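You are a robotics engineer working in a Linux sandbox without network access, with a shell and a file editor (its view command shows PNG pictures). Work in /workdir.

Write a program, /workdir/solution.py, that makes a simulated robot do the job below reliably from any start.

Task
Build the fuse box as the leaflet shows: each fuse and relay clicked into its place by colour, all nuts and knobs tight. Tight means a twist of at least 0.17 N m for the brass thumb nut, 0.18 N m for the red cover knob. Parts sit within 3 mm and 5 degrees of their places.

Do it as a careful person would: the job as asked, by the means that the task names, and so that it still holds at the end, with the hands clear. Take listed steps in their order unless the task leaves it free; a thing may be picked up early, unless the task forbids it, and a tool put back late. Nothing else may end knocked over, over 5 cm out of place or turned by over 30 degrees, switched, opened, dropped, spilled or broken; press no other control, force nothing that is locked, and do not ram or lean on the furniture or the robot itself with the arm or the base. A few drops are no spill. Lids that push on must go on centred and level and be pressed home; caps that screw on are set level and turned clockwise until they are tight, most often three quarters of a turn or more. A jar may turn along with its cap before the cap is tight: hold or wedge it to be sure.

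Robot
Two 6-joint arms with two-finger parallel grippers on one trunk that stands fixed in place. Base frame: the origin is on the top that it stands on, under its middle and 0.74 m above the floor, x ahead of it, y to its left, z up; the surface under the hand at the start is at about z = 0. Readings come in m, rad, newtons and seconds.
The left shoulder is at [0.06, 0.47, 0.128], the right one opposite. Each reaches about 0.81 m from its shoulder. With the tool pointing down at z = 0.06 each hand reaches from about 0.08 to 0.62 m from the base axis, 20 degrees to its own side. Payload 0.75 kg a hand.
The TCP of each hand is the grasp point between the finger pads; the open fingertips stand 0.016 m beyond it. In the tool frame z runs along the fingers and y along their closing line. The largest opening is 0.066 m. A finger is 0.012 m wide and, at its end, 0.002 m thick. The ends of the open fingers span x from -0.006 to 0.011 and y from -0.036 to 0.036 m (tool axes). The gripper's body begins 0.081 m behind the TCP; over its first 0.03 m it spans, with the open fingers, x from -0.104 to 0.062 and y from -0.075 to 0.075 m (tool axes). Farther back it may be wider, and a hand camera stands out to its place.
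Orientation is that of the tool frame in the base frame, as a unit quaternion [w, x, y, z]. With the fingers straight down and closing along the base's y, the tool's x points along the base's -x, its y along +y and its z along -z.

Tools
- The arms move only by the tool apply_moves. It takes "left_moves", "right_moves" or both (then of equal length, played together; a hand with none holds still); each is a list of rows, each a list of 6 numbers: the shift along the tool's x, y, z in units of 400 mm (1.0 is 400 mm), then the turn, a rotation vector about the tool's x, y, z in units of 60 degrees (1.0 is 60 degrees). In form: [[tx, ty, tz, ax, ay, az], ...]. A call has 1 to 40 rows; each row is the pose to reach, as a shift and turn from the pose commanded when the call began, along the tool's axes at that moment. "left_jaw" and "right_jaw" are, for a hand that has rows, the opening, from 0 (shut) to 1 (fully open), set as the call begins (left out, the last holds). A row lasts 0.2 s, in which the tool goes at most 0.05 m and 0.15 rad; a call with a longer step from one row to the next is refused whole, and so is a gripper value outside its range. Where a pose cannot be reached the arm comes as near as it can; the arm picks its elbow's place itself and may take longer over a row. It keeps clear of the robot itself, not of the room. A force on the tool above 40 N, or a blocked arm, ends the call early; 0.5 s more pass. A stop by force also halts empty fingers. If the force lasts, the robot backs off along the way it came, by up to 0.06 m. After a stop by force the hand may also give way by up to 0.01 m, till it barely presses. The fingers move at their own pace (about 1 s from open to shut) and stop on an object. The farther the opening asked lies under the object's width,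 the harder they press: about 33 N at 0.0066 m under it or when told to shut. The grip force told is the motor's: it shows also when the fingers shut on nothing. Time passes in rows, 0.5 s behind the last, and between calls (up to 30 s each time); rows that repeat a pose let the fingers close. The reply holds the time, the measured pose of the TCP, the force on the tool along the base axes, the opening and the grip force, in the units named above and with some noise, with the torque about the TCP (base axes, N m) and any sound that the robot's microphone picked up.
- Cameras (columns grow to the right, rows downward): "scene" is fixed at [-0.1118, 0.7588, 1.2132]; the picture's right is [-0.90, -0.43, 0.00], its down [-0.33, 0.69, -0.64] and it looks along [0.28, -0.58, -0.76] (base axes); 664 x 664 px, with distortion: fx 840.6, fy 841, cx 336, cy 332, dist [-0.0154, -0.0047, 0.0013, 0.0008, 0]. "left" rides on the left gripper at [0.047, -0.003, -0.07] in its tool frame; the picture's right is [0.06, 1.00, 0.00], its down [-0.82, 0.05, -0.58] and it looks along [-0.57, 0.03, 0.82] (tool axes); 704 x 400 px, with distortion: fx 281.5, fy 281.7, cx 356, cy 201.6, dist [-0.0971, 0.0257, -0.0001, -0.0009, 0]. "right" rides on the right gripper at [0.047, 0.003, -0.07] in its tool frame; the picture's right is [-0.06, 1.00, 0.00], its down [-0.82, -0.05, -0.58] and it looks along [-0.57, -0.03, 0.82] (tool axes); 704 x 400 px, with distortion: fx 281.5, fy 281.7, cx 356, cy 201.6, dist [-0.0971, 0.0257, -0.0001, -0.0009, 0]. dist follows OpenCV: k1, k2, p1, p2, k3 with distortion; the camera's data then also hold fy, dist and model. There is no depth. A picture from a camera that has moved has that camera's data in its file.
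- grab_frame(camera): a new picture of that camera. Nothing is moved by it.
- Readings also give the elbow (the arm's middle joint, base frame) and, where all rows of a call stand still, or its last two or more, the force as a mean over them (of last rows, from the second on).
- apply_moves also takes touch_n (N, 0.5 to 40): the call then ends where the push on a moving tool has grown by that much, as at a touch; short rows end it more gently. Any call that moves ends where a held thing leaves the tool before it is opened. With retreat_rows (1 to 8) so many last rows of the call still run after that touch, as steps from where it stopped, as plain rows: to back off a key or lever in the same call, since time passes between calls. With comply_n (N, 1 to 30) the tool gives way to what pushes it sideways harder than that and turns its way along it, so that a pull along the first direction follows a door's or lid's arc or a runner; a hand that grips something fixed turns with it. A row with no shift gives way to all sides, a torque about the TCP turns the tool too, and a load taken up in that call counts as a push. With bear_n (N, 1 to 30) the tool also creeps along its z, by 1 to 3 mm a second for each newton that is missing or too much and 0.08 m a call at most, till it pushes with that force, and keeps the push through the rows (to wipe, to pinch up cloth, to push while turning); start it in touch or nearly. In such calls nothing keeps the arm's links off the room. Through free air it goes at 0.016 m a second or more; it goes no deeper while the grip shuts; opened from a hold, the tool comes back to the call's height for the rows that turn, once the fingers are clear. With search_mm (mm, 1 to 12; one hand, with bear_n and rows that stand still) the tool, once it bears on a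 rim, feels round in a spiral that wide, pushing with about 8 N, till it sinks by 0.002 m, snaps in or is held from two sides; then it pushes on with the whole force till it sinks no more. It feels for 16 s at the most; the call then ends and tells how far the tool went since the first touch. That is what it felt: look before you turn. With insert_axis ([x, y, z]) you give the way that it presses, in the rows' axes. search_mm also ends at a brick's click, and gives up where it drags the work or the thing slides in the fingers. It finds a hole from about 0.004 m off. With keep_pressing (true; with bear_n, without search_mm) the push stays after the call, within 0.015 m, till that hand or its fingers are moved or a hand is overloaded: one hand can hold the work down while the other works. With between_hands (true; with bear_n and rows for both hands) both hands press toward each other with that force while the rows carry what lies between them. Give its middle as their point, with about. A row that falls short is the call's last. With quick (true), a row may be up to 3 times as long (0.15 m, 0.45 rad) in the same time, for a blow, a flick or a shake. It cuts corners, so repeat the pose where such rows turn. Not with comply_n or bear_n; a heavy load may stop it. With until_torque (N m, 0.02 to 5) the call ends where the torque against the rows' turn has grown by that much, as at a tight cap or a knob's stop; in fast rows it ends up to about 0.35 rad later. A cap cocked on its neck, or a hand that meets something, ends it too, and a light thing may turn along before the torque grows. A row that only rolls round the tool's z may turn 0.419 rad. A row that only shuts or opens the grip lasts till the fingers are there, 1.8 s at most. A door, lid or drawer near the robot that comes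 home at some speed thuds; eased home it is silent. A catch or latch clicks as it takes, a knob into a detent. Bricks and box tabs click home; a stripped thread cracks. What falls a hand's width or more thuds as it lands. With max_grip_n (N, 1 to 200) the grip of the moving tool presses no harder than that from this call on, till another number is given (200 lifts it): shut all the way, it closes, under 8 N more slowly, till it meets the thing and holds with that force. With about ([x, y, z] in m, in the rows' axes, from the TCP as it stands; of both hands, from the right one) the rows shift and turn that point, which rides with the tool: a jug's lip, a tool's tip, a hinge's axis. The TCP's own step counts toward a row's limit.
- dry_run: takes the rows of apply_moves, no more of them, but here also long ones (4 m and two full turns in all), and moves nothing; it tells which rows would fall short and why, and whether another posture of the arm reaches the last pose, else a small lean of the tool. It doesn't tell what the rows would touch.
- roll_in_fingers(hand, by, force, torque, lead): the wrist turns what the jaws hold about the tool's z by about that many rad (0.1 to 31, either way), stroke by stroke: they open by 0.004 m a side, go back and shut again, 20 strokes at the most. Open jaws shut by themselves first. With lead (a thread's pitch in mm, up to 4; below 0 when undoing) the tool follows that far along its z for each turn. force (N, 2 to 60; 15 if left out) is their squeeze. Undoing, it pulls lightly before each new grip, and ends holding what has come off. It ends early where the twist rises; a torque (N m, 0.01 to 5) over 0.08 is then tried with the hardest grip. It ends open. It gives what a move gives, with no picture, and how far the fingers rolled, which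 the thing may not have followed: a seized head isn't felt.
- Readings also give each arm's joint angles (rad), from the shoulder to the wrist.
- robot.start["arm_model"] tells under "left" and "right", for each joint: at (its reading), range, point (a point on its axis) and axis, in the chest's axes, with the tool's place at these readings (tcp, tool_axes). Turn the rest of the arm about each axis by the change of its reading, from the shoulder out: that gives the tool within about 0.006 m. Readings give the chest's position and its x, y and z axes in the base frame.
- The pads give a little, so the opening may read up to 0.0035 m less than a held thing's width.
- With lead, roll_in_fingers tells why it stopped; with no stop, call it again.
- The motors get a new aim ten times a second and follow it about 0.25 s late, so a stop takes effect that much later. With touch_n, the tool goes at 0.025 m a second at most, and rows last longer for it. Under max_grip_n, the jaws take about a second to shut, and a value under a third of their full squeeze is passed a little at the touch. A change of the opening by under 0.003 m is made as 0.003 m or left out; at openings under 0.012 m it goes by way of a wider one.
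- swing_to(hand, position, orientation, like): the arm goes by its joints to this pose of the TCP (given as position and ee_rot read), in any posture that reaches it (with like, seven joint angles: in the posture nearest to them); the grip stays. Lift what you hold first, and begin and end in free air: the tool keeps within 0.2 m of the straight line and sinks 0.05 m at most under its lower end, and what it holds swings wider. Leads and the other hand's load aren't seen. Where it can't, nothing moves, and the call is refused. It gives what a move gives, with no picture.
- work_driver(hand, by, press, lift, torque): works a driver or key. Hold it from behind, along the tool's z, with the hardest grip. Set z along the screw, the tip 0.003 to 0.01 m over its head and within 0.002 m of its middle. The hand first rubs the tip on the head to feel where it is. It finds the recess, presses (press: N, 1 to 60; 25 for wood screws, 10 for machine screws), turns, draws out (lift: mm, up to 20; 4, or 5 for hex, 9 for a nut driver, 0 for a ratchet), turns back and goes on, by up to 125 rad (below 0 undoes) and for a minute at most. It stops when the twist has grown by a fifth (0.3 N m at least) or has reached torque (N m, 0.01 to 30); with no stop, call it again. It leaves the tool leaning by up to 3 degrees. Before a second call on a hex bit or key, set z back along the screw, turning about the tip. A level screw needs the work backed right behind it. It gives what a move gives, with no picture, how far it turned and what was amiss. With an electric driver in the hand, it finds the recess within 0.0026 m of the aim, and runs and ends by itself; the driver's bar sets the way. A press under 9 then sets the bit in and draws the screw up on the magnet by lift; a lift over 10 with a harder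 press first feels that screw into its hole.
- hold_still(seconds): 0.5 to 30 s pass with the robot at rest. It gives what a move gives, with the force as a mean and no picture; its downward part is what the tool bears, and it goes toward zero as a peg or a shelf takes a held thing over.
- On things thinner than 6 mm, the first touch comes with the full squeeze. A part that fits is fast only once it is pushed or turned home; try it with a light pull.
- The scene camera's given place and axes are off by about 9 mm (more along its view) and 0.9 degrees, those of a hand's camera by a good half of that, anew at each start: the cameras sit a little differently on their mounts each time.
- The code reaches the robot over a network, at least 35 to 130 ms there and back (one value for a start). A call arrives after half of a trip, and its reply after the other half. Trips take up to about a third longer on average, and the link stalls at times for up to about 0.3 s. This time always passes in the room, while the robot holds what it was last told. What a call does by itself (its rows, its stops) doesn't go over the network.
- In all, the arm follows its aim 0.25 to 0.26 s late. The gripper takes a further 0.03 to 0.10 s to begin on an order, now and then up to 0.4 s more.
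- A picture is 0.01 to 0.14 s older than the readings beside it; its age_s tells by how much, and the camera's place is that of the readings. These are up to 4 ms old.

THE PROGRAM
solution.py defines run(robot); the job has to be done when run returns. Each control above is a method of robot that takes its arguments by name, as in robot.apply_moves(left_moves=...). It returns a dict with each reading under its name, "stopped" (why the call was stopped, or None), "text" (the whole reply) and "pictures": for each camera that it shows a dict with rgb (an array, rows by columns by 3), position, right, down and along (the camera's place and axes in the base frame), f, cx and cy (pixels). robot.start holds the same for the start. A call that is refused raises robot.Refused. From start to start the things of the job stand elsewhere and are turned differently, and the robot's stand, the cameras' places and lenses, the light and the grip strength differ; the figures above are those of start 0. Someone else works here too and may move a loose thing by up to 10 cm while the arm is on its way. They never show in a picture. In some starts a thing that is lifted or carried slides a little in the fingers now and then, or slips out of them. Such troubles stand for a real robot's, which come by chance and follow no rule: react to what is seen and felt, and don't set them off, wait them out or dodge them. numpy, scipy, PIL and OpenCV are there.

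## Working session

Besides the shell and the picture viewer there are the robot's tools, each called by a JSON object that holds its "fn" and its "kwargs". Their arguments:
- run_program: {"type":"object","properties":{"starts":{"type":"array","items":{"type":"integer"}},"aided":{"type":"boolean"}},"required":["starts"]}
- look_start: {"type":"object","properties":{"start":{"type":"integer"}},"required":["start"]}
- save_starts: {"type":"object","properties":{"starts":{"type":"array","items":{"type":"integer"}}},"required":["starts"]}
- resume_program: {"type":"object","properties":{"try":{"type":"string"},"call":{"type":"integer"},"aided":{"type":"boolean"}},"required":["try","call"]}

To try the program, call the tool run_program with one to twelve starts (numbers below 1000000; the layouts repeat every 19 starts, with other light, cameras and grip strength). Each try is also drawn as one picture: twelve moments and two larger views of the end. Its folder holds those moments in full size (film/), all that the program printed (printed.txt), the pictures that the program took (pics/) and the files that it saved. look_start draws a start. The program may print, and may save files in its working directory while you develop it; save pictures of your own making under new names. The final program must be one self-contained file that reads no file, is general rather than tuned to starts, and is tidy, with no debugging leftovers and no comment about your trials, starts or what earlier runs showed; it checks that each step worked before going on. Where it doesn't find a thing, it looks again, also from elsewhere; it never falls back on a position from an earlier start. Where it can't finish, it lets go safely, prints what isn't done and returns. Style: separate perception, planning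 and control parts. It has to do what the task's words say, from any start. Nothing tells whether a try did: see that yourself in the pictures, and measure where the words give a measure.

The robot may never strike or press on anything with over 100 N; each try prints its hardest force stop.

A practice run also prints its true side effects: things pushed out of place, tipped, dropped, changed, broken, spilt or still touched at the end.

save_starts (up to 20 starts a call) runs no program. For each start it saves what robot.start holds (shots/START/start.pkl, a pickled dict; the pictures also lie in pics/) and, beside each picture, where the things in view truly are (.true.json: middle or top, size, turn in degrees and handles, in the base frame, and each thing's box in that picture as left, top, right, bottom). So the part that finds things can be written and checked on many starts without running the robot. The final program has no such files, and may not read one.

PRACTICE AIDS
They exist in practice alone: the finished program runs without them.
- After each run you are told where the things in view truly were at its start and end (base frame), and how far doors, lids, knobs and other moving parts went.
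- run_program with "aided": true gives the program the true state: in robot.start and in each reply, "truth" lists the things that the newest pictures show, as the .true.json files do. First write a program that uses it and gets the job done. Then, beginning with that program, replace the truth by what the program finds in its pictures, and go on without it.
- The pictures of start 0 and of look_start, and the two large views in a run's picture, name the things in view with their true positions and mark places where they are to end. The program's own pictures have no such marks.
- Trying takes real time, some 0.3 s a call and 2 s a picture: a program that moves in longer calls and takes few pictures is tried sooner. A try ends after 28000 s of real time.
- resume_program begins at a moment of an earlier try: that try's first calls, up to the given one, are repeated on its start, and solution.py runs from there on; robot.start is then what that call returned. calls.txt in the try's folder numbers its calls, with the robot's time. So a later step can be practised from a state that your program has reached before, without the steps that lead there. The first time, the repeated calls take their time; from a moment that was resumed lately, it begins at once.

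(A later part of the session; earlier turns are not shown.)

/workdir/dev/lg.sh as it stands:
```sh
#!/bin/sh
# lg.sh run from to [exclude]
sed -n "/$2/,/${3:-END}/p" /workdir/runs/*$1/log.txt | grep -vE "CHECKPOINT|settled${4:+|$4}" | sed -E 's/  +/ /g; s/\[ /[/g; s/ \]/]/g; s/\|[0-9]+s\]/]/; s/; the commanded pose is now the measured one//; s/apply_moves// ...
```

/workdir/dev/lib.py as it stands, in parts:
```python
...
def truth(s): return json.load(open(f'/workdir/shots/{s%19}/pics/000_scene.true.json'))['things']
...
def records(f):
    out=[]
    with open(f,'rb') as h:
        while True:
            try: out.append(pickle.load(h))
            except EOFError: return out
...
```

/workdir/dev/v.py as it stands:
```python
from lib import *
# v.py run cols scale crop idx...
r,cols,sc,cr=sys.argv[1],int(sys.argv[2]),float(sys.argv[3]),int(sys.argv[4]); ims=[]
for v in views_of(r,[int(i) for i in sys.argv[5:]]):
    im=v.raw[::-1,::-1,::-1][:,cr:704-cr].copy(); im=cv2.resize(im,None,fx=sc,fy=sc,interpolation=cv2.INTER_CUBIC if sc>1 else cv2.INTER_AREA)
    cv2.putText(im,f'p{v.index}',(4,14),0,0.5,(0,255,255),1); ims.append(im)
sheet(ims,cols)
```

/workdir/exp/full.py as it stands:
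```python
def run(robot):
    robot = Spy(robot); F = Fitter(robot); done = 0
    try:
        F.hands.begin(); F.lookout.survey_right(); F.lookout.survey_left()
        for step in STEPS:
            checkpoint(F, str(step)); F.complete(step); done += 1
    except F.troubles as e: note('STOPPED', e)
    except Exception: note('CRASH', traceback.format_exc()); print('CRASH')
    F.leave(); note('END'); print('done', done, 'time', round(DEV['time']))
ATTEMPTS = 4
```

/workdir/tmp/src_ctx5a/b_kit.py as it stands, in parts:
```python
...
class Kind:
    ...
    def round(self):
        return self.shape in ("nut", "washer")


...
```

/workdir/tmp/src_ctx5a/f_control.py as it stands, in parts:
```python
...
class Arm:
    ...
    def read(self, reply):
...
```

```bash
cd /workdir; sed -n '/def enters/,/def press(/p' tmp/src_ctx4a/i_job.py; dev/lg.sh 015_start51 "STEP part 11" "STEP part 12" | cut -c1-110 | awk 'NR<22 || NR>50'; dev/lg.sh 015_start51 "STEP part 13" "STEP part 14" "dipped" | cut -c1-110
```

```text
    def enters(self, step, offset):
        """Lowers the part a little; tells whether it sank rather than stood on a rim."""
        arm, point = self.way.arm, origin(self.hands.hold)
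        if step.kind is COVER:
            point = carry(self.hands.hold, LID_SIZE[2] * Z)
        if step.kind.shape == "block":
            arm.dip(self.over_seat(step.entry, offset), point, 5 * MM, within=0.5 * MM)
            return self.height() < step.entry - 1.5 * MM
        arm.dip(self.over_seat(step.entry, offset), point, 5.5 * MM, within=0.35 * MM)
        if step.kind.shape == "nut":
            self.height()  #DEV
            arm.move(self.over_seat(min(self.height(), step.entry - 3 * MM), offset), push=4)
            self.height()  #DEV
            arm.roll(min(1.0, stroke_range(arm)[1]), 1.0, until_torque=SNUG)
        return self.height() < step.entry - 2.5 * MM

    def press(self, aim):
[477|p82] STEP part 11 (yellow fuse) right 0.0 180.0
[479|p83] locate yellow fuse [227.3 -252.4 16. -0. -0.1 -90.] [0.38 2.17 0.05] 50 0.86
[484|p83] grasp yellow fuse tips [0.01 -1.38 -0.68] w 0.0278 26.4
[487|p84] hold [-0.3 -0. -2.1 -0. 0.2 -0.] 51 0.88
[487|p84] box [206.4 -56.8 0.7 -0.1 0.1 -42.] [0.3 0. -0.1] 154 0.71
[491|p84] dipped [0.3 0.4 9.2 0.6 0.3 0.2] [0.8, -1.0, 0.2]
[492|p84] miss [-0.2 0.5 9.2 0.9 0.4 0.3] [-0.7, -2.7, -2.4]
[495|p84] dipped [0.3 0. 9.7 0.8 0.3 0.1] [1.1, 2.6, 0.7]
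[496|p84] miss [-0. 0.1 10. 0.9 0.3 0.1] [-0.1, -4.7, -2.4]
[503|p84] dipped [1.2 -0.4 9.8 1. -0.2 0.1] [-1.4, 2.2, 0.4]
[504|p84] miss [1. -0.6 9.9 1.2 -0. 0.1] [-0.5, 1.0, 4.6]
[513|p84] dipped [-0.8 0.5 11. 0.6 -0.1 0.4] [0.3, -2.4, 0.2]
[515|p84] miss [-1. -0.1 10.1 1.1 0.2 0.4] [0.2, -3.0, -1.3]
[524|p84] dipped [-0.7 0.5 10.8 -0.3 0.1 0.1] [0.5, -0.5, -2.0]
[525|p84] miss [-0.8 0.5 10.9 -0.3 0.1 0.1] [0.1, -0.4, -2.6]
[534|p84] dipped [1.1 -0.2 15.1 -1.2 -0.2 -0.5] [-0.6, -5.9, 2.4]
[535|p84] miss [1.7 -0.5 14.1 -1. 0. -0.6] [1.4, 3.1, 1.5]
[535|p84] SETBACK part 11 (yellow fuse) it does not go in
[538|p85] hold [-0. 0.2 -1.3 -0.1 1.4 0.] 43 0.74
[538|p85] box [206.2 -56.8 0.7 -0.1 0.1 -42.] [-0.1 -0.1 0.1] 169 0.8
[544|p85] dipped [0. 0.3 10.6 0.3 0.3 -0.] [0.5, -3.9, -2.7]
[655|p86] miss [-0.2 0.2 10.9 0.3 -0.4 0.1] [-1.4, -2.2, -0.7]
[655|p86] SETBACK part 11 (yellow fuse) it does not go in
[658|p87] slid? [0.8 -0.3 -3.5 0.2 4.8 0.] 51 0.88 0.6
[658|p87] hold [0.8 -0.3 -3.5 0.2 4.8 0.] 51 0.88
[658|p87] box [205.7 -57.9 0.7 -0.1 0.1 -41.5] [0.1 -0.3 0.2] 159 0.77
[666|p87] dipped [-0.1 0.6 9.2 0.6 -0.1 0.4] [0.0, 3.3, 0.1]
[669|p88] hold [0.7 0.2 -1. 0. -0.1 0.] 48 0.83
[669|p88] box [205.8 -58.1 0.6 -0.2 0.1 -41.4] [0.2 -0.1 0.1] 166 0.78
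[669|p88] in [0.9 0.8 6.1 0.8 -0.2 0.] [0.2, -1.1, 0.7]
[670|p88] press 23 [-0.7, 0.5, 18.0] [-1.38 0.35 2.74]
[671|p88] press 29 [-2.5, -2.6, 25.0] [-1.23 0.36 2.25]
[672|p88] <  None {'heard': 'snap'}
[672|p88] press 33 [-2.0, 0.9, 25.5] [-1.21 0.06 -2.33]
[675|p88] STEP part 12 (green fuse) right 0.0 180.0
[693|p91] STEP part 13 (orange fuse) right 0.0 180.0
[695|p92] locate orange fuse [227.2 -308.6 16. -0. -0.1 -90.1] [0.42 1.97 0.03] 51 0.88
[699|p92] grasp orange fuse tips [-1.12 -0.9 0.02] w 0.0281 25.5
[702|p93] hold [0.2 -0.1 -0.4 -0.1 0.4 0.1] 49 0.84
[702|p93] box [205.7 -58.2 0.7 -0. 0.1 -41.3] [-0. -0.2 0.] 225 0.76
[713|p93] miss [-0.2 0.5 9.2 0.8 0.3 0.] [0.6, 6.3, 2.9]
[720|p93] miss [-0.7 0.7 10. 0.7 0.2 -0.] [-0.2, -0.8, 0.2]
[725|p93] miss [-0.2 0.3 10.4 0.3 -0.3 -0.2] [-1.7, -3.0, -3.3]
[733|p93] miss [0.4 -0.8 10.1 0.4 -0.6 0.2] [0.7, 1.9, 6.4]
[738|p93] miss [-0. -0.1 10.6 0.7 -0.8 0.1] [1.4, 2.7, 3.3]
[744|p93] miss [1.2 -0.4 10.8 1.2 -1.2 -0.] [0.3, 0.5, 7.0]
[752|p93] miss [0. -1.3 13.3 0.1 0.3 0.2] [1.3, 2.8, 4.2]
[752|p93] SETBACK part 13 (orange fuse) it does not go in
[755|p94] slid? [0.1 -0.1 -3.5 0. 5.9 0.1] 49 0.84 0.5
[755|p94] hold [0.1 -0.1 -3.5 0. 5.9 0.1] 49 0.84
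[755|p94] box [205.7 -58.2 0.6 -0.1 0.1 -41.4] [-0.1 0. -0.1] 215 0.74
[768|p95] hold [0.5 0.3 -0.8 -0.1 -0.2 0.] 47 0.81
[768|p95] box [205.7 -58. 0.6 -0.1 0.1 -41.3] [-0. 0.2 0.1] 230 0.77
[768|p95] in [0.9 0.6 6.4 1.3 0.5 0.1] [1.1, 2.6, 3.1]
[769|p95] press 23 [0.3, 1.8, 20.0] [-1.4 -0.12 3.04]
[770|p95] <  None {'heard': 'snap'}
[770|p95] press 29 [-0.2, 2.6, 22.6] [-1.19 0.24 -2.23]
[773|p95] STEP part 14 (yellow fuse) right 0.0 180.0
```

```bash
cd /workdir; dev/lg.sh 015_start51 "STEP part 18" "END" | cut -c1-120 | head -50; dev/lg.sh 015_start49 "STEP part 17" "END" "nut \[" | cut -c1-120 | head -70
```

```text
[865|p107] STEP part 18 (cover) left 0.0 0.0
[868|p108] locate cover [222.2 254.9 -0.3 -0. -0.2 -79.4] [0.36 -0.29 -0.32] 149 1.0
[880|p108] grasp cover tips [-1.69 0.61 1.06] w 0.0136 25.7
[883|p109] hold [0.6 -0.1 -0.3 -0.1 -0.6 0.2] 66 0.92
[883|p109] box [205.9 -58.8 0.2 -0. -0.1 -41.8] [0.6 -0.1 -0.3] 249 0.59
[885|p110] hold [0.4 -0. -0. -0.1 0.1 0.] 67 0.92
[885|p110] box [206.2 -58.6 0.2 -0. -0. -41.8] [0. 0.3 0.] 280 0.61
[895|p110] dipped [-1.4 -0.1 16.5 -1. -2.4 -0.1] [2.3, -8.2, 3.7]
[896|p110] miss [-2.8 1.2 16.6 -0.7 -2.3 -0.1] [2.3, -5.0, 4.7]
[906|p110] dipped [-2.9 0.3 16.7 -0.5 -1.9 0.1] [3.0, -11.4, 6.3]
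[907|p110] miss [-3. 0.4 16.6 -0.5 -2. 0.1] [4.9, -15.4, 8.1]
[917|p110] dipped [-2.2 0.3 16.3 -0.1 -0.9 0.3] [2.1, -4.1, 0.6]
[918|p110] miss [-2.5 0.4 16.3 -0. -0.8 0.3] [5.4, -15.5, 7.1]
[928|p110] dipped [-2.9 0.5 16.8 0.5 -1.6 -0.2] [-1.6, 6.4, -2.1]
[929|p110] miss [-3.5 0.6 16.3 0.6 -1.5 -0.2] [3.1, -10.8, 1.8]
[939|p110] dipped [-2.5 1.6 16.5 0.5 -1.1 0.1] [0.1, -1.1, -0.2]
[940|p110] miss [-2.7 1.6 16.4 0.6 -1. 0.1] [4.7, -17.1, 7.2]
[950|p110] dipped [-0.7 -0.1 16.7 -0.3 -3.3 -0.1] [2.7, -8.5, 3.5]
[951|p110] miss [-1.4 0.7 16.7 -0.1 -3.2 -0.] [3.0, -8.6, 7.8]
[961|p110] dipped [-3.5 0.7 16.5 0.6 -1.1 0.2] [1.9, -7.8, 2.2]
[962|p110] miss [-4. 1.1 16.5 0.6 -1.3 0.2] [1.2, -1.6, 0.0]
[966|p110] SETBACK part 18 (cover) it does not go in
[968|p110] STEP part 18 (cover) left 0.0 0.0
[970|p111] locate cover [220.9 256.8 -0.3 -0. -0.1 -79.6] [1.09 -0.77 -0.35] 151 1.0
[982|p111] grasp cover tips [-1.74 1.38 2.18] w 0.0136 26.1
[985|p112] hold [0.7 -0.5 -0.3 -0.6 -0.6 0.1] 63 0.86
[985|p112] box [205.8 -59.1 0.1 -0. 0. -41.4] [0.1 -0.6 0.4] 269 0.63
[995|p112] dipped [-4. 0.2 17.2 0.1 -1.6 0.] [-3.8, 15.0, -5.0]
[996|p112] miss [-4.6 1. 16.7 0.3 -1.4 -0.1] [2.1, -5.1, -0.6]
[1006|p112] dipped [1. 0.5 17.6 -1.2 -3.3 0.8] [1.2, 2.0, -1.4]
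[1007|p112] miss [1. 1.8 17.1 -1. -3.2 1.2] [1.1, -3.4, -0.3]
[1017|p112] dipped [-1.8 1.1 16.7 -0.8 -2.9 0.2] [3.8, -11.1, 6.6]
[1018|p112] miss [-1.8 1.2 16.7 -0.9 -3. 0.2] [4.2, -14.0, 7.0]
[1028|p112] dipped [-4. -0.8 16.6 -0.3 -2.2 0.2] [0.9, -3.0, 2.2]
[1029|p112] miss [-4.1 -0.8 16.7 -0.3 -2.2 0.2] [5.6, -13.1, 6.2]
[1039|p112] dipped [-2.2 0.7 16.5 0.5 -1.4 0.1] [2.7, -12.3, 4.9]
[1040|p112] miss [-4.7 1.7 16.8 0.7 -1.2 0.1] [3.7, -9.3, 3.4]
[1050|p112] dipped [-2.6 0.9 16.4 -0.4 -1.6 -0.2] [3.8, -12.7, 4.7]
[1051|p112] miss [-3.1 1.3 16.4 -0.3 -1.6 -0.2] [4.6, -15.0, 7.5]
[1061|p112] dipped [-2.5 0.2 16.7 0.5 -0.4 -0.] [2.3, -7.2, -0.1]
[1062|p112] miss [-2.8 0.2 16.5 0.5 -0.4 0.1] [-0.4, 0.5, -0.2]
[1066|p112] SETBACK part 18 (cover) it does not go in
[1068|p112] STEP part 18 (cover) left 0.0 0.0
[1070|p113] locate cover [221.7 257. -0.4 -0. -0.1 -79.7] [1.36 0.03 -0.44] 151 1.0
[1080|p113] grasp cover tips [-1.03 0.93 1.71] w 0.0136 26.2
[1083|p114] hold [0.9 -0.1 -0.2 -0.1 -0.3 0.1] 61 0.84
[1083|p114] box [204.1 -55.2 -0.1 -0.1 0. -41.1] [-3.9 1.8 0.3] 265 0.58
[1093|p114] dipped [-2.5 0.8 16.8 -0.4 -1.1 -0.] [0.7, 1.4, 1.0]
[1094|p114] miss [-3. 0.8 16.8 -0.3 -0.9 -0.] [2.8, -6.7, 7.3]
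[1104|p114] dipped [-2.5 1.3 16.4 -0. -0.3 0.2] [3.9, -12.8, 7.9]
[602|p99] STEP part 17 (green fuse) right 0.0 180.0
[603|p99] <   11 (right hand): the arm was blocked (arm near the robot's body) 
[603|p99] SETBACK part 17 (green fuse)  11 (right hand): the arm was blocked (arm near the robot's body)
[605|p99] STEP part 17 (green fuse) right 0.0 180.0
[607|p100] locate green fuse [216.4 -553.4 15.9 -0. -0. -91.1] [-0.45 0.37 -0.05] 55 0.95
[613|p100] grasp green fuse tips [0.19 -1.05 0.09] w 0.0277 32.9
[616|p101] hold [-0. -0.2 -0.2 -0.1 0.1 0.1] 48 0.82
[616|p101] box [174.7 -140.5 0.4 0.1 0. -105.4] [-0. -0.2 0.] 264 0.71
[622|p101] dipped [-0.7 0.1 8.7 0. 1.3 0.2] [-1.0, -2.4, -1.4]
[624|p102] slid? [0.8 0. 0.4 -0.1 -3.4 -0.] 49 0.85 0.68
[624|p102] hold [0.8 0. 0.4 -0.1 -3.4 -0.] 49 0.85
[624|p102] box [174.5 -140.5 0.3 0. 0. -105.4] [0. -0.2 -0.1] 265 0.73
[624|p102] in [0.3 -0. 6.2 -0.2 -1.8 0.3] [-0.6, -3.0, -2.9]
[625|p102] press 23 [0.2, 3.5, 17.3] [-0.04 0.52 2.04]
[626|p102] <  None {'heard': 'snap'}
[626|p102] press 29 [-0.9, -1.7, 23.7] [0.25 0.15 -0.85]
[629|p102] STEP part 18 (cover) right -20.0 180.0
[631|p103] locate cover [157.2 150.1 -5.1 -0.1 -0.3 -83.] [0.64 -0.34 -5.08] 138 1.0
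[641|p103] grasp cover tips [0.56 1.02 -1.3] w 0.0133 32.7
[644|p104] hold [0.6 0.1 -1.4 0.2 0.2 0.2] 63 0.95
[644|p104] box [174.7 -141.5 -0.2 -0. -0. -105.2] [0.9 0.5 0.2] 284 0.78
[652|p104] dipped [-1.1 0.7 15.2 -0. 1.3 -0.1] [-1.0, -0.7, -2.5]
[655|p105] hold [0.6 -0.3 0.6 -0.4 -1.1 -0.1] 59 0.93
[655|p105] box [174.5 -141.1 -0.1 -0. -0.1 -105.1] [-0.4 -0.2 0.1] 219 0.74
[655|p105] in [-1.2 1.3 9.2 -0. 1.1 -0.3] [1.5, 3.4, -2.9]
[656|p105] down [0.7 -0.1 1.5 0.1 -0. -0.1] [0.5, 3.6, -0.8]
[659|p106] box [174.9 -141.4 -0.2 0. -0.1 -105.] [0.2 0.4 0.1] 293 0.71
[659|p106] seated? cover [0.2 -0.1 0.2 -0.2 0.3 -0.4] 87 [0.95, 0.24, 0.4, 0.3, 0.61]
[659|p106] STEP part 19 (red knob) left 0.0 0.0
[662|p107] locate red knob [361.6 213.9 6.7 -0. -0. 0.] [0. -0.48 0.67] 50 1.0
[669|p107] grasp red knob tips [-0.13 1.76 -1.03] w 0.0243 32.8
[672|p108] hold [0.5 -0.1 0.6 0.1 -0.2 0.] 47 0.92
[672|p108] box [174.7 -141.1 -0.2 -0. 0. -105.4] [-0.3 -0.3 -0.4] 278 0.74
[682|p108] dipped [-1.2 -0.3 11.1 0.1 0.3 0.1] [-1.7, 4.1, -1.5]
[684|p109] hold [-0. -0. 0.3 0. -0.1 0.] 47 0.92
[684|p109] box [175.1 -141. -0. -0. 0. -105.4] [-0.1 0.4 -0.] 205 0.74
[684|p109] sunk True [-0.9 -0.7 9.8 0. 0.3 0.1]
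[686|p109] in [-0.6 -0.6 6.1 -1.2 -0.6 -56.5] [1.1, 0.6, 4.1]
[690|p110] box [174.8 -141.1 0. 0. 0. -105.2] [0.2 -0.3 0.2] 118 0.58
[698|p110] stroke 5.79 z 70.2 tips [-0.13 -0.3 5.83] [0.05, 0.28, 0.02] 0.0239
[701|p111] box [174.4 -140.8 -0. 0. -0. -105.1] [-0.2 -0.5 0.1] 128 0.58
[709|p111] stroke 5.79 z 69.2 tips [0.16 -0.72 4.91] [0.05, 0.28, 0.06] 0.0239
[712|p112] box [173.8 -140.4 0. 0. -0. -104.8] [-0.2 -0.6 0.3] 136 0.6
[714|p112] stroke 5.79 z 68.3 tips [-0.78 -0.79 5.25] [-0.03, 0.26, 0.06] 0.0243
[717|p113] box [173.9 -139.9 -0. 0. -0. -104.8] [-0.5 -0.1 -0.] 132 0.55
[725|p113] stroke 5.79 z 67.4 tips [-0.89 -3.5 4.81] [0.04, 0.33, 0.05] 0.0243
[728|p114] box [172.6 -139.2 0.1 0. 0. -104.3] [-0.4 -1.4 0.6] 136 0.61
[731|p114] stroke 5.79 z 66.5 tips [-0.37 -1.62 5.83] [-0.2, 0.24, 0.05] 0.0239
[734|p115] box [172.1 -138.4 -0. 0. -0. -104.] [-0.6 -0.7 0.3] 140 0.61
[738|p115] stroke 5.79 z 65.6 tips [0.3 -0.46 5.8] [0.01, 0.15, 0.07] 0.0239
[741|p116] box [172.2 -138.6 -0.1 0. -0. -103.6] [0.1 0.1 0.4] 125 0.55
[744|p116] <   14 (left hand): TQ 
[745|p116] stroke 2.12 z 65.2 tips [-0.51 -3.01 5.14] [0.18, -0.1, -0.11] 0.0239
[746|p116] <   4 (left hand): TQ 
[747|p116] tighten 0.067 True
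[752|p117] locate red knob [399.1 257.5 7. 0. -0. -0.] [-0.18 -0.34 0.72] 50 1.0
[756|p117] grasp red knob tips [-1.14 0.19 -1.05] w 0.0243 32.6
[761|p117] STEP part 20 (red knob) right 0.0 180.0
[764|p118] locate red knob [151.3 68.9 -1. -0. -0. 0.1] [0.94 -0.58 -0.97] 42 0.89
[768|p118] grasp red knob tips [-0.19 1.27 -0.52] w 0.0247 33.1
[771|p119] hold [-0.1 0.1 -0.9 -0. 0.3 0.] 42 0.85
[771|p119] box [171.2 -137.1 0.1 0. -0. -103.1] [-1.2 -1.3 0.5] 394 0.75
[781|p119] dipped [0.2 0.1 10.9 0.6 1.7 0.4] [0.7, 2.1, -0.1]
[783|p120] hold [0.2 -0.1 -0.4 0. 1. -0.] 38 0.73
[783|p120] box [171.2 -136. 0.3 -0. 0.1 -102.7] [-1.1 -0.2 0.4] 367 0.71
[783|p120] sunk True [-0.9 0.9 7.8 0.7 3.4 -0.1]
[785|p120] in [-0.4 1. 6.5 0.6 0.5 -56.8] [-1.4, -4.8, 15.9]
[789|p121] box [170.8 -136.1 0.3 -0. -0. -102.9] [0.2 -0.4 -0.3] 59 0.66
[792|p121] stroke 5.79 z 70.5 tips [-0.58 -0.29 5.48] [-0.01, -0.05, 0.01] 0.0243
[795|p122] box [171.5 -136.9 -0.1 -0. 0. -103.1] [0.6 0.9 -0.2] 56 0.66
```

```bash
cd /workdir; grep -E " box \[|STEP" runs/015_start51/log.txt | sed -E 's/  +/ /g' | cut -c1-110 | head -12; dev/lg.sh 015_start47 "seated? washer.*" "END" | tail -n +14| cut -c1-150;  dev/lg.sh 015_start53 "seated? main" "END" | cut -c1-150; dev/lg.sh 015_start40 "locate main" "dipped"; dev/lg.sh 015_start49 "seated? washer" "dipped" | head -14
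```

```text
[10|p4|14s] sight right box [294.5 -42.3 1.6 -0.8 0.2 -95.2] 249 0.9 chi 0.06
[12|p5|21s] sight right box [297.1 -41.2 0.3 -0.5 0.2 -95.4] 241 0.97 chi 0.14
[14|p6|26s] sight right box [299.6 -42. -0.1 0.1 -0.2 -94.1] 258 0.97 chi 0.27
[16|p7|30s] sight right box [298.6 -41.8 -0.5 -0.3 0. -94.1] 234 0.96 chi 0.34
[18|p8|34s] sight right box [298.1 -43. 0.3 -0.2 0.1 -94.1] 244 0.99 chi 0.46
[35|p16|73s] sight left box [303.5 -29.9 2.5 0.8 1.8 -92.2] 272 0.99 chi 0.63
[37|p17|78s] sight left box [298.4 -43.1 -0.3 0.2 -0.1 -94.3] 254 0.98 chi 0.64
[39|p18|83s] sight left box [297.6 -42.3 0.5 -0.1 -0.1 -94.3] 254 0.99 chi 0.66
[69|p27|188s] STEP part 1 (main fuse) right 0.0 90.0
[82|p29|215s] box [297.5 -40.7 0.1 -0.2 0.1 -94.1] [-0.6 -0.6 0.1] 174 0.94
[89|p30|224s] box [297.5 -40.7 0.1 -0.2 0.1 -94.1] [ 0. 0. -0.] 146 0.92
[93|p31|229s] box [297.8 -41.1 0.4 -0.1 0. -94.2] [ 0.4 0.3 -0.1] 283 0.9
[155|p41] box [212.2 -80.5 -0.1 0.1 -0. -81.1] [0. 0.2 -0.] 209 0.89
[155|p41] seated? washer [-0.3 0.4 -0. -0.1 -0.1 0.] 34 [0.71, 0.28, 0.42]
[158|p42] locate brass nut [377.7 264. 7. 0. -0. -0.] [0.47 0.17 0.42] 48 0.93
[163|p42] grasp brass nut tips [-0.86 -0.34 -0.1] w 0.0211 33.0
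[166|p42] <   5 (left hand): the force on the tool passed its limit at 52 N (the readings are from after the stop) 
[166|p42] SETBACK part 4 (brass nut)  5 (left hand): the force on the tool passed its limit at 52 N (the readings are from after the stop)
[171|p43] slid? [-3.6 -0. -7. 0. 17.7 -0.] 8 0.15 0.06
[171|p43] hold [-3.5 -0. -1. 0. -0.5 0.] 3 0.06
[171|p43] SETBACK part 4 (brass nut) it does not show in the fingers
[196|p55] SETBACK part 4 (brass nut) the brass nut was not found
[221|p67] SETBACK part 4 (brass nut) the brass nut was not found
[222|p67] STOPPED gave up on part 4 (brass nut)
[223|p67] END
[92|p32] seated? main fuse [-0.8 0.4 -0.1 -0.4 0.1 0.1] 83 [0.9, 0.43, 0.49, 0.43, 0.43]
[95|p33] locate washer [401.3 113. 14.7 0.2 -0.5 -90.8] [0.2 -0.17 0.] 48 1.0
[100|p33] grasp washer tips [-0.36 0.47 -2.49] w 0.018 22.7
[105|p33] STEP part 2 (washer) right 0.0 90.0
[108|p34] locate washer [156.3 0.6 -0.1 -0. 0. -0.1] [-0.38 1.51 -0.06] 48 1.0
[116|p34] grasp washer tips [0.43 -0.84 1.13] w 0.0168 23.0
[118|p34] <   7 (right hand): the held thing left the tool 
[118|p34] SETBACK part 2 (washer)  7 (right hand): the held thing left the tool
[145|p46] SETBACK part 2 (washer) the washer was not found
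[170|p58] SETBACK part 2 (washer) the washer was not found
[195|p70] SETBACK part 2 (washer) the washer was not found
[196|p70] STOPPED gave up on part 2 (washer)
[197|p70] END
[58|p27] locate main fuse [383.5 111.6 3.7 0. 0. 9.2] [-0.82 0.15 -1.69] 90 1.0
[63|p27] grasp main fuse tips [-0.59 -0.95 1.85] w 0.0178 30.3
[68|p27] STEP part 1 (main fuse) right 0.0 90.0
[71|p28] locate main fuse [249.6 20. -0. -0. -0. -0.] [-0. 0.03 -0.] 0 0.0
[71|p28] SETBACK part 1 (main fuse) the main fuse is not where it was
[77|p30] discovered main fuse [196.1 62. -0.2 0.1 -0.1 -5.4] 129 0.83
[77|p30] STEP part 1 (main fuse) right 0.0 90.0
[80|p31] locate main fuse [196.1 62.3 1.4 0.1 -0.2 -5.2] [0.01 0.32 1.59] 88 0.98
[87|p31] grasp main fuse tips [0.52 1.56 4.23] w 0.0178 30.7
[90|p32] hold [0.3 0. 0.9 0. 0.2 0.] 70 0.95
[90|p32] box [147.2 -128.7 -0.7 0.3 -0.1 -77.3] [0.2 0.5 -0.] 187 0.89
[92|p32] dipped [-0.3 -1. 14.2 -1.2 0.9 0.2] [-1.8, -3.3, -2.0]
[127|p37] seated? washer [-0. 0.4 0.1 -0.1 0.1 0.] 40 [0.83, 0.32, 0.58]
[130|p38] locate washer [405.9 106.4 15.5 0.5 -0.3 -91.] [-0.09 0.33 0.01] 48 1.0
[134|p38] grasp washer tips [-0.36 -0.76 -2.8] w 0.0179 32.9
[139|p38] STEP part 3 (washer) right 0.0 90.0
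[142|p39] locate washer [306.2 -2.1 -0.1 -0. 0. -0.] [-0.34 -1.02 -0.1] 43 0.9
[151|p39] grasp washer tips [0.68 0.43 0.52] w 0.0 26.1
[152|p39] SETBACK part 3 (washer) the fingers missed the washer
[154|p39] STEP part 3 (washer) right 0.0 90.0
[156|p40] locate washer [306.8 -3.3 -0.2 0. 0. -0.] [0.58 -1.24 -0.07] 37 0.77
[164|p40] grasp washer tips [0.21 0.28 -2.26] w 0.0167 32.7
[167|p41] slid? [3.8 -0.3 -7. 0. -18.2 0.] 41 0.85 0.65
[167|p41] hold [3.8 -0.3 -7. 0. -18.2 0.] 41 0.85
[167|p41] box [180.1 -137.4 0.6 0. 0. -103.3] [0.7 -0.3 -0.] 164 0.86
[169|p42] slid? [-0.8 0. 2.8 -0. 11.9 -0.] 36 0.75 0.66
```

```bash
cd /workdir/dev; cat > jumps.py <<'EOF'
from lib import *
# jumps.py pattern: truth jumps of box and cover
for r in sorted(glob.glob('/workdir/runs/'+sys.argv[1]+'*')):
    last={}
    for c,p,t in records(r+'/truth.pkl'):
        t=t['things'] if isinstance(t,dict) else t
        for x in t:
            if x['name'] in('fuse box body','clear cover'):
                n=x['name']; now=np.r_[np.array(x['centre'])*1000,x['yaw']]
                if n in last and np.hypot(*(now-last[n][0])[:2])>8 and now[2]<45 and last[n][0][2]<45: print(r[-11:],n,'call',last[n][1],c,'p',p,last[n][0],now)
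                last[n]=now,c
EOF
python3 jumps.py 014; python3 jumps.py 015; cd ..; grep -n -B6 -A8 "find box" runs/015_start51/log.txt | sed -E 's/  +/ /g' | cut -c1-130 | head -40; cd dev; python3 v.py 015_start47 3 0.8 0 42 43 44; cp ../tmp/a.png ../tmp/b.png; python3 v.py 015_start53 3 0.8 0 34 35 36
```

```text
015_start47 clear cover call 58 71 p 28 [208. 225.  26. -84.] [254. 203.  26. -83.]
015_start47 clear cover call 89 101 p 33 [254. 203.  26. -83.] [220. 197.  26. -91.]
015_start47 clear cover call 158 171 p 43 [220. 197.  26. -91.] [175. 177.  26. -98.]
015_start51 fuse box body call 252 259 p 54 [326. -46.  39. -94.] [228. -23.  40. -38.]
015_start51 fuse box body call 1083 1168 p 115 [223. -28.  39. -41.] [215. -18.  39. -39.]
015_start53 clear cover call 58 60 p 28 [230. 197.  26. -75.] [240. 279.  26. -76.]
136-[253|p53|527s] settled 1 [0.08 0.42 0.67] [ 0.09 -0.56 0. -0.55 -2. 0. 0.78 2.14 0. 1.78 0.44 0. ]
137-[255|p53|530s] < apply_moves stopped in row 8 (right hand): the torque grew by the amount asked; the commanded pose is now the
138-[256|p53|532s] stroke 2.29 z 43.0 tips [-3.9 -2.98 9.02] [0.13, -0.07, 0.02] 0.0
139-[259|p54|535s] box [291.3 -45.2 -0. 0. 0. -95.1] [ 1. -3.1 -0.4] 5 0.04
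140-[259|p54|535s] nut [ 0.5 -0.8 -0.1 0. 0. 0. ] 0.23
141-[262|p55|538s] box [290.6 -47. -0. 0. 0. -94.6] [ 2.8 -3.7 -0. ] 10 0.07
142:[264|p56|544s] find box [209.3 -51.9 0.2 0.2 0.2 -39.1] 316 0.89
143-[264|p56|544s] seated? brass nut [ 0.4 -0.6 -0.3 0.6 0.2 -0. ] 42 [0.86, 0.23, 0.2]
144-[265|p56|552s] settled 0 [-0.41 -0.11 -0.59] [ 0.09 -0.56 0. -0.55 -2. 0. 0.78 2.14 0. 1.78 0.44 0. ]
145-[267|p56|557s] < apply_moves stopped in row 9 (right hand): the torque grew by the amount asked; the commanded pose is now the
146-[268|p56|558s] tighten 0.279 True
147-[271|p56|563s] CHECKPOINT 271 part 5 (brass nut)
148-[275|p57|577s] locate brass nut [380.5 255.5 5.2 -0.1 -0. 0. ] [-0.26 -0.54 -0.1 ] 47 0.89
149-[278|p57|583s] settled 1 [-0.62 0.8 -0.67] [ 0. -0.45 0. 0. 0.67 0. 0. 0.45 0. 0. 0.36 0. ]
150-[280|p57|586s] grasp brass nut tips [ 0.31 0.1 -0.11] w 0.0219 26.3
--
566-[1177|p115|2006s] settled 7 [-0.14 0.26 0.55] [ 1.5 -5. 0. 0.89 1.73 -1.1 1.5 3.96 0. 1.62 2. 0.56]
567-[1179|p115|2008s] grasp cover tips [-1.28 1.54 0.48] w 0.0136 26.6
568-[1182|p116|2015s] hold [ 0.5 -0.1 -0.4 -0.1 -0.2 0.2] 67 0.92
569-[1182|p116|2015s] box [207.7 -55.5 -0. -0. 0. -40.9] [2.9 2.1 0.2] 161 0.35
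570-[1184|p117|2017s] hold [ 0.1 -0. 0.1 -0.1 0.1 -0. ] 68 0.93
571-[1184|p117|2017s] box [208.1 -55.6 0. -0. 0.1 -40.9] [3.3 2.3 0.2] 174 0.38
572:[1186|p118|2021s] find box [196.1 -45.7 0.2 0. 0.1 -40. ] 163 0.56
573:[1188|p119|2027s] find box [197.1 -45. 0.8 -0.1 -0.1 -39.5] 167 0.5
574-[1188|p119|2027s] SETBACK part 18 (cover) it is out of the arm's reach
575-[1188|p119|2027s] CHECKPOINT 1188 setback
576-[1189|p119|2032s] STOPPED gave up on part 18 (cover)
577-[1194|p119|2046s] END
```

View /workdir/tmp/b.png

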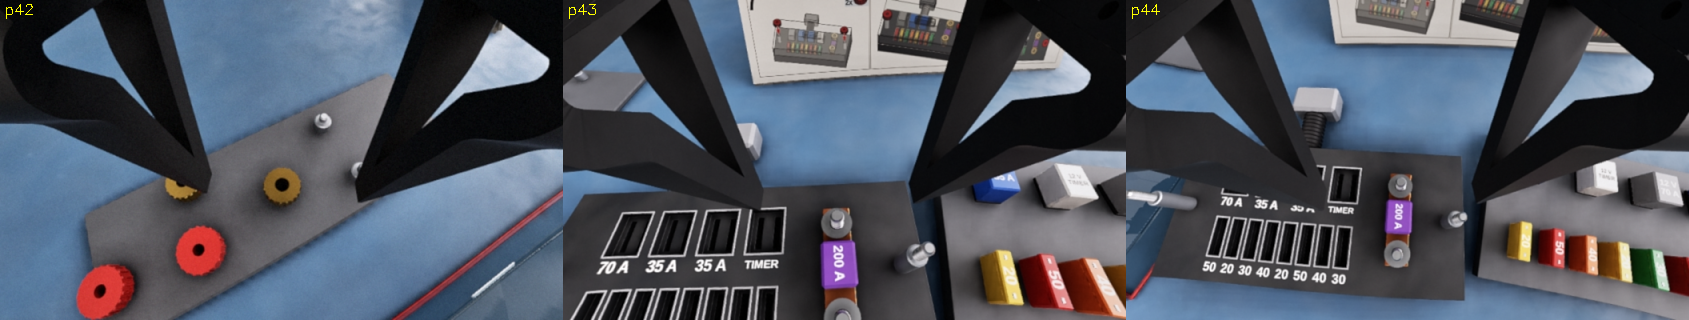

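View /workdir/tmp/a.png

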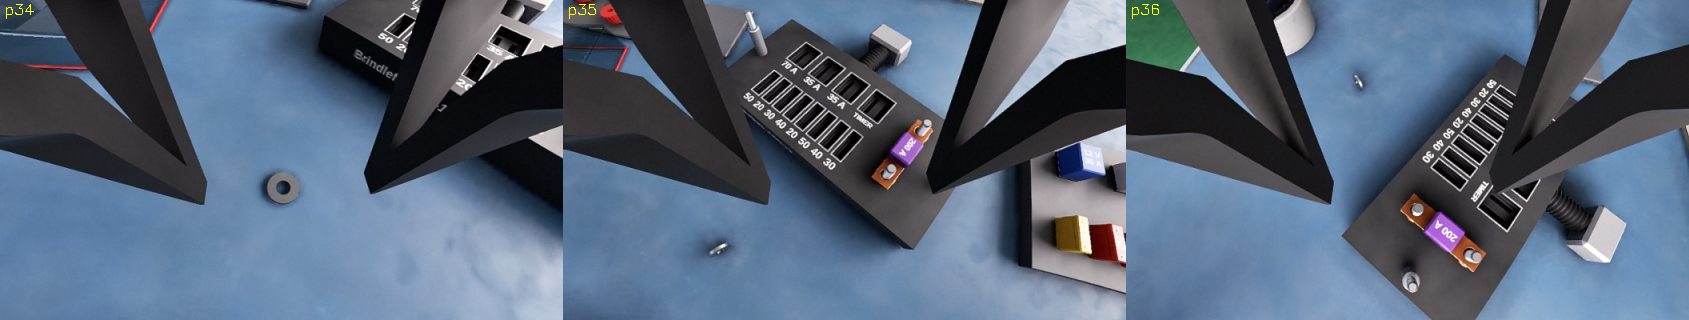

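```bash
cd /workdir/dev; python3 - <<'EOF'
from lib import *
import re
rows=[]
for r in sorted(glob.glob('/workdir/runs/01[45]*')):
    N={n['call']:n for n in records(r+'/nudges.pkl')}; L=open(r+'/log.txt').read()
    for m in re.finditer(r'\[(\d+)\|p\d+\|\d+s\]\s+grasp washer tips \[([^\]]*)\] w (\S+) (\S+)',L):
        c=int(m.group(1)); 
        if N[c-1]['side']!='right': continue
        seq=[]; k=c-1
        while k in N and np.count_nonzero(N[k]['change'])==1 and N[k]['change'][1]>0.005: seq.insert(0,f"{-N[k]['change'][1]*N[k]['J'][2,1]*1000:.1f}>{-(N[k]['J'][2]@(N[k]['got']-N[k]['before']))*1000:.1f}"); k-=1
        rows.append((float(m.group(3)),r[-11:],m.group(2).split(),m.group(4),seq,c))
for x in sorted(rows)[:14]+sorted(rows)[-5:]: print(*x)
print(len(rows))
for s,a,b in ((47,163,167),(53,58,60)):
  for m in records(f'/workdir/runs/015_start{s}/moves.pkl'):
    if a-6<=m['call']<=b+3: print(s,m['call'],m['side'],m['start'],m['goal'],m['n'])
EOF
cd ..; sed -n 133,139p runs/015_start51/log.txt | sed -E 's/  +/ /g' | cut -c1-200; cd dev; python3 v.py 015_start51 3 0.8 0 53 54 55
```

```text
0.0 015_start49 ['0.68', '0.43', '0.52'] 26.1 ['5.3>1.7', '3.5>1.1', '3.5>1.1', '3.5>0.7'] 151
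0.0164 015_start52 ['0.48', '0.22', '2.36'] 32.5 ['5.3>0.0', '3.5>0.9'] 139
0.0166 014_start38 ['0.73', '-0.06', '-1.76'] 33.0 ['6.1>6.0', '3.5>0.1'] 109
0.0166 015_start41 ['0.06', '0.64', '0.92'] 32.9 ['6.5>3.6', '3.5>-0.2'] 113
0.0167 015_start46 ['0.43', '1.22', '0.5'] 27.3 ['6.6>4.0', '3.5>-0.0'] 142
0.0167 015_start49 ['0.21', '0.28', '-2.26'] 32.7 ['5.3>3.5', '3.5>1.5', '3.5>0.5'] 164
0.0167 015_start49 ['0.42', '0.52', '-3.32'] 33.3 ['6.0>7.0', '3.5>0.1'] 112
0.0168 014_start38 ['0.42', '0.17', '-1.51'] 32.9 ['5.4>4.8', '3.5>0.1'] 143
0.0168 014_start39 ['0.29', '0.53', '0.09'] 29.5 ['5.4>3.4', '3.5>-0.0'] 117
0.0168 014_start39 ['0.64', '-0.06', '0.09'] 29.2 ['6.5>4.4', '3.5>0.0'] 155
0.0168 014_start42 ['0.43', '-0.05', '2.91'] 28.2 ['6.6>1.6', '3.5>-0.0'] 150
0.0168 014_start42 ['0.67', '-0.35', '3.11'] 28.5 ['5.3>0.3', '3.5>-0.0'] 116
0.0168 014_start45 ['0.09', '0.01', '0.85'] 26.7 ['5.9>2.9', '3.5>0.1'] 140
0.0168 015_start48 ['0.29', '0.64', '-0.03'] 27.0 ['6.2>4.2', '3.5>0.1'] 109
0.0176 014_start41 ['0.47', '1.85', '1.09'] 32.9 ['5.4>2.3', '3.5>0.0'] 149
0.0176 014_start41 ['0.78', '0.67', '1.11'] 32.9 ['6.5>3.6', '3.5>0.0'] 114
0.0176 015_start41 ['0.36', '0.05', '1.25'] 33.6 ['6.3>3.0', '3.5>0.2'] 149
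0.0177 014_start44 ['-0.03', '1.44', '-0.28'] 24.8 ['6.0>4.3', '3.5>0.0'] 108
0.0177 015_start46 ['0.78', '0.9', '0.8'] 26.9 ['6.4>3.6', '3.5>0.1'] 109
38
47 157 left [0.07 0.08 1.62 0.03 1.83 0.15] [0.57 0.28 1.76 0.01 1.31 0.08] 10
47 159 left [0.57 0.28 1.76 0.01 1.31 0.07] [0.57 0.23 1.9  0.01 1.04 0.08] 5
47 160 left [0.57 0.24 1.9  0.01 1.05 0.08] [0.57 0.26 1.92 0.01 1.   0.08] 5
47 164 left [0.57 0.27 1.91 0.01 1.01 0.07] [0.57 0.24 1.89 0.01 1.07 0.07] 6
47 165 left [0.57 0.24 1.88 0.01 1.07 0.07] [1.42 0.26 1.9  0.03 1.02 1.49] 14
47 167 left [1.41 0.23 1.89 0.03 1.01 1.49] [1.41 0.15 1.79 0.03 1.18 1.49] 6
47 169 left [1.41 0.15 1.79 0.03 1.18 1.49] [0.07 0.08 1.61 0.03 1.83 0.15] 18
47 170 right [ 0.11  0.08  1.61 -0.04  1.8   0.06] [ 1.07  0.14  1.82 -0.05  1.18  0.86] 14
53 53 left [0.87 0.4  1.32 0.04 1.43 1.93] [0.68 0.47 1.15 0.27 1.81 0.71] 13
53 55 left [0.68 0.47 1.14 0.27 1.81 0.71] [ 0.75  0.31  1.47 -0.14  1.32 -1.82] 25
53 57 left [ 0.75  0.32  1.47 -0.14  1.32 -1.82] [ 0.84  0.48  1.26 -0.19  1.68 -0.71] 12
53 59 left [ 0.84  0.48  1.26 -0.19  1.68 -0.71] [0.83 0.69 1.04 0.18 1.52 0.94] 18
53 61 left [0.83 0.69 1.05 0.19 1.52 0.95] [0.87 0.65 1.19 0.04 1.31 1.  ] 5
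53 62 left [0.87 0.65 1.19 0.04 1.31 1.  ] [0.87 0.68 1.21 0.04 1.26 1.  ] 5
[249|p52|520s] stroke 5.79 z 43.4 tips [ 0.71 -0.06 8.91] [0.03, -0.11, 0.1] 0.0214
[252|p53|525s] box [294.6 -44.5 0.2 -0. 0.1 -94.6] [ 0.7 -0.2 -0. ] 98 0.92
[252|p53|525s] nut [ 0.8 -0.5 -0.1 0. 0. -0. ] 0.79
[253|p53|527s] settled 1 [0.08 0.42 0.67] [ 0.09 -0.56 0. -0.55 -2. 0. 0.78 2.14 0. 1.78 0.44 0. ]
[255|p53|530s] < apply_moves stopped in row 8 (right hand): the torque grew by the amount asked; the commanded pose is now the measured one {}
[256|p53|532s] stroke 2.29 z 43.0 tips [-3.9 -2.98 9.02] [0.13, -0.07, 0.02] 0.0
[259|p54|535s] box [291.3 -45.2 -0. 0. 0. -95.1] [ 1. -3.1 -0.4] 5 0.04
```

View /workdir/tmp/a.png

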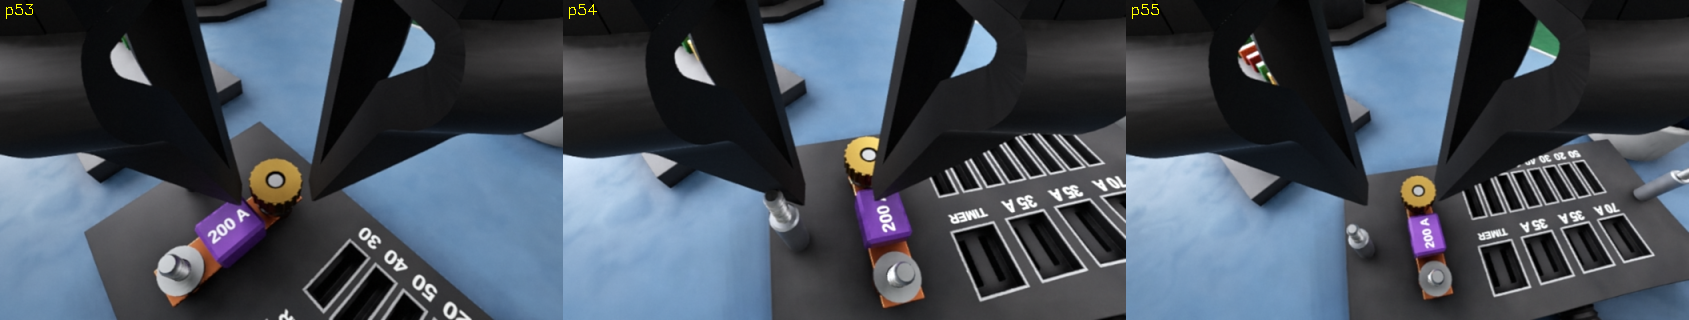

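```bash
cd /workdir
cd dev; python3 - <<'EOF'
from lib import *
for n in records('/workdir/runs/015_start51/nudges.pkl'):
    if 870<n['call']<=897: print(n['call'],(n['change']*1000).round(1),((n['got']-n['before'])*1000).round(1),n['off'],(n['lag'][:,1]*1000).round(1))
print(n['before'])
for m in records('/workdir/runs/015_start51/moves.pkl'):
    if 880<=m['call']<=897: print(m['call'],m['goal'],((m['got']-m['goal'])*1000).round(1),(m['miss']*1000).round(1))
EOF
python3 v.py 015_start51 3 0.9 0 104 109 110
```

```text
871 [-4.9  8.6  0.   0.  -5.6 -0. ] [ 1.9 -0.1  0.2  0.1  0.1  0.2] False [8.6 7.2]
872 [-6.8  8.5  0.   0.  -6.  -0. ] [ 0.   0.9 -0.1  0.4 -2.3  2.9] False [8.  7.8]
873 [-7.1  7.7  0.   0.  -0.  -0. ] [-1.4  0.1  0.3  0.4  8.7 -0.2] False [7.4 8.4]
874 [ -6.    7.3   0.    0.  -12.8  -0. ] [ -5.   -0.2   0.4   0.3 -10.1  -2.1] False [6.8 9. ]
875 [ 0.   7.1  0.  -0.  -0.  -0. ] [ 0.3  0.1  0.8 -0.1  3.4  0.1] False [6.2 9.6]
876 [ 0.   6.3  0.  -0.  -7.7 -0. ] [ 1.3  0.   0.1 -0.3  2.2  0.6] False [ 5.6 10.2]
877 [  0.    6.3   0.   -0.  -10.    0. ] [ 0.2  4.2  0.   1.3 -5.3 -0.2] False [ 5.  10.8]
878 [ 0.   0.   0.  -5.3 -4.8  0. ] [ 0.1  0.   0.2 -4.3  0.2 -1.2] False [ 4.7 11.2]
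879 [ 0.  14.9  0.   0.   0.   0. ] [ 3.5  9.9  1.  -0.7  0.2  3.4] False [ 4.7 11.2]
887 [ -3.3 -10.4   0.    0.   -8.4  -0. ] [  2.  -21.1  22.9   0.3 -21.2   2.2] False [17.2 18.5]
888 [-5.4 -0.   0.   0.  -7.1 -5.7] [  0.5  -0.2  17.2   1.  -16.8  -0.4] False [16.5 17.7]
889 [ -6.3 -11.    0.    0.   -5.2  -5.9] [ -6.9 -15.   23.3   2.1 -17.3 -10.4] False [16.5 17.7]
890 [ 0.  -8.7  0.  -0.  -8.6  0. ] [  2.7  -7.5  13.2  -3.4 -16.2   3.2] False [16.4 17.1]
891 [ 0.  -8.5  0.  -3.7 -4.3  0. ] [ -0.3  -2.7  10.   -3.3 -11.9  -0. ] False [16.5 17.2]
892 [  0.  -11.2   0.    0.   -0.    0. ] [  0.1 -14.5  14.6   0.1  -7.2   0.1] False [17.1 17.8]
893 [ 0.  -4.7  0.   0.  -7.6  0. ] [  1.7  -1.3  10.9  -2.6 -11.9   1.7] False [16.5 17.2]
894 [ 0.  -9.4  0.  -0.  -5.5  0. ] [ 0.8 -3.3  5.1  0.4 -5.5  0.6] False [17.  17.7]
895 [0.  8.1 0.  0.  0.  0. ] [ 0.8 -1.2  8.7 -0.7 -3.1  1.6] False [17.5 18.3]
896 [0.  6.4 0.  0.  0.  0. ] [ 0.7 -2.8  4.6 -2.8  3.3  1.2] False [17.5 18.3]
[ 0.94 -0.12  2.3  -0.03  0.98 -0.43]
881 [ 0.94 -0.14  2.26 -0.03  1.06 -0.42] [ 1.7 -6.6  7.4  0.2 -0.2  2.6] [-1.7  1.5 -0.1  0.3  0.4  1. ]
882 [ 1.3   0.82  0.52 -0.02  1.83  0.6 ] [  3.8 -23.9  58.4   4.9 -22.5   2.2] [-4.1  3.2 -3.9 10.3  7.9 -2.4]
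884 [ 1.3   0.84  0.49 -0.02  1.85  0.6 ] [  3.3 -10.5  39.2  -2.4 -15.    2.8] [-2.   2.1 -5.5 13.8  1.4  0.2]
886 [ 1.3   0.78  0.73 -0.02  1.67  0.59] [  4.1  -5.8  29.8  -2.  -16.6   3.7] [-2.4  1.6 -5.6  7.6 -0.  -0.1]
897 [ 1.3   0.79  0.72 -0.02  1.67  0.59] [  0.2 -10.9  14.8   2.2   0.7  -0.8] [-1.3  2.4  1.7  3.7  3.4 -1.1]
```

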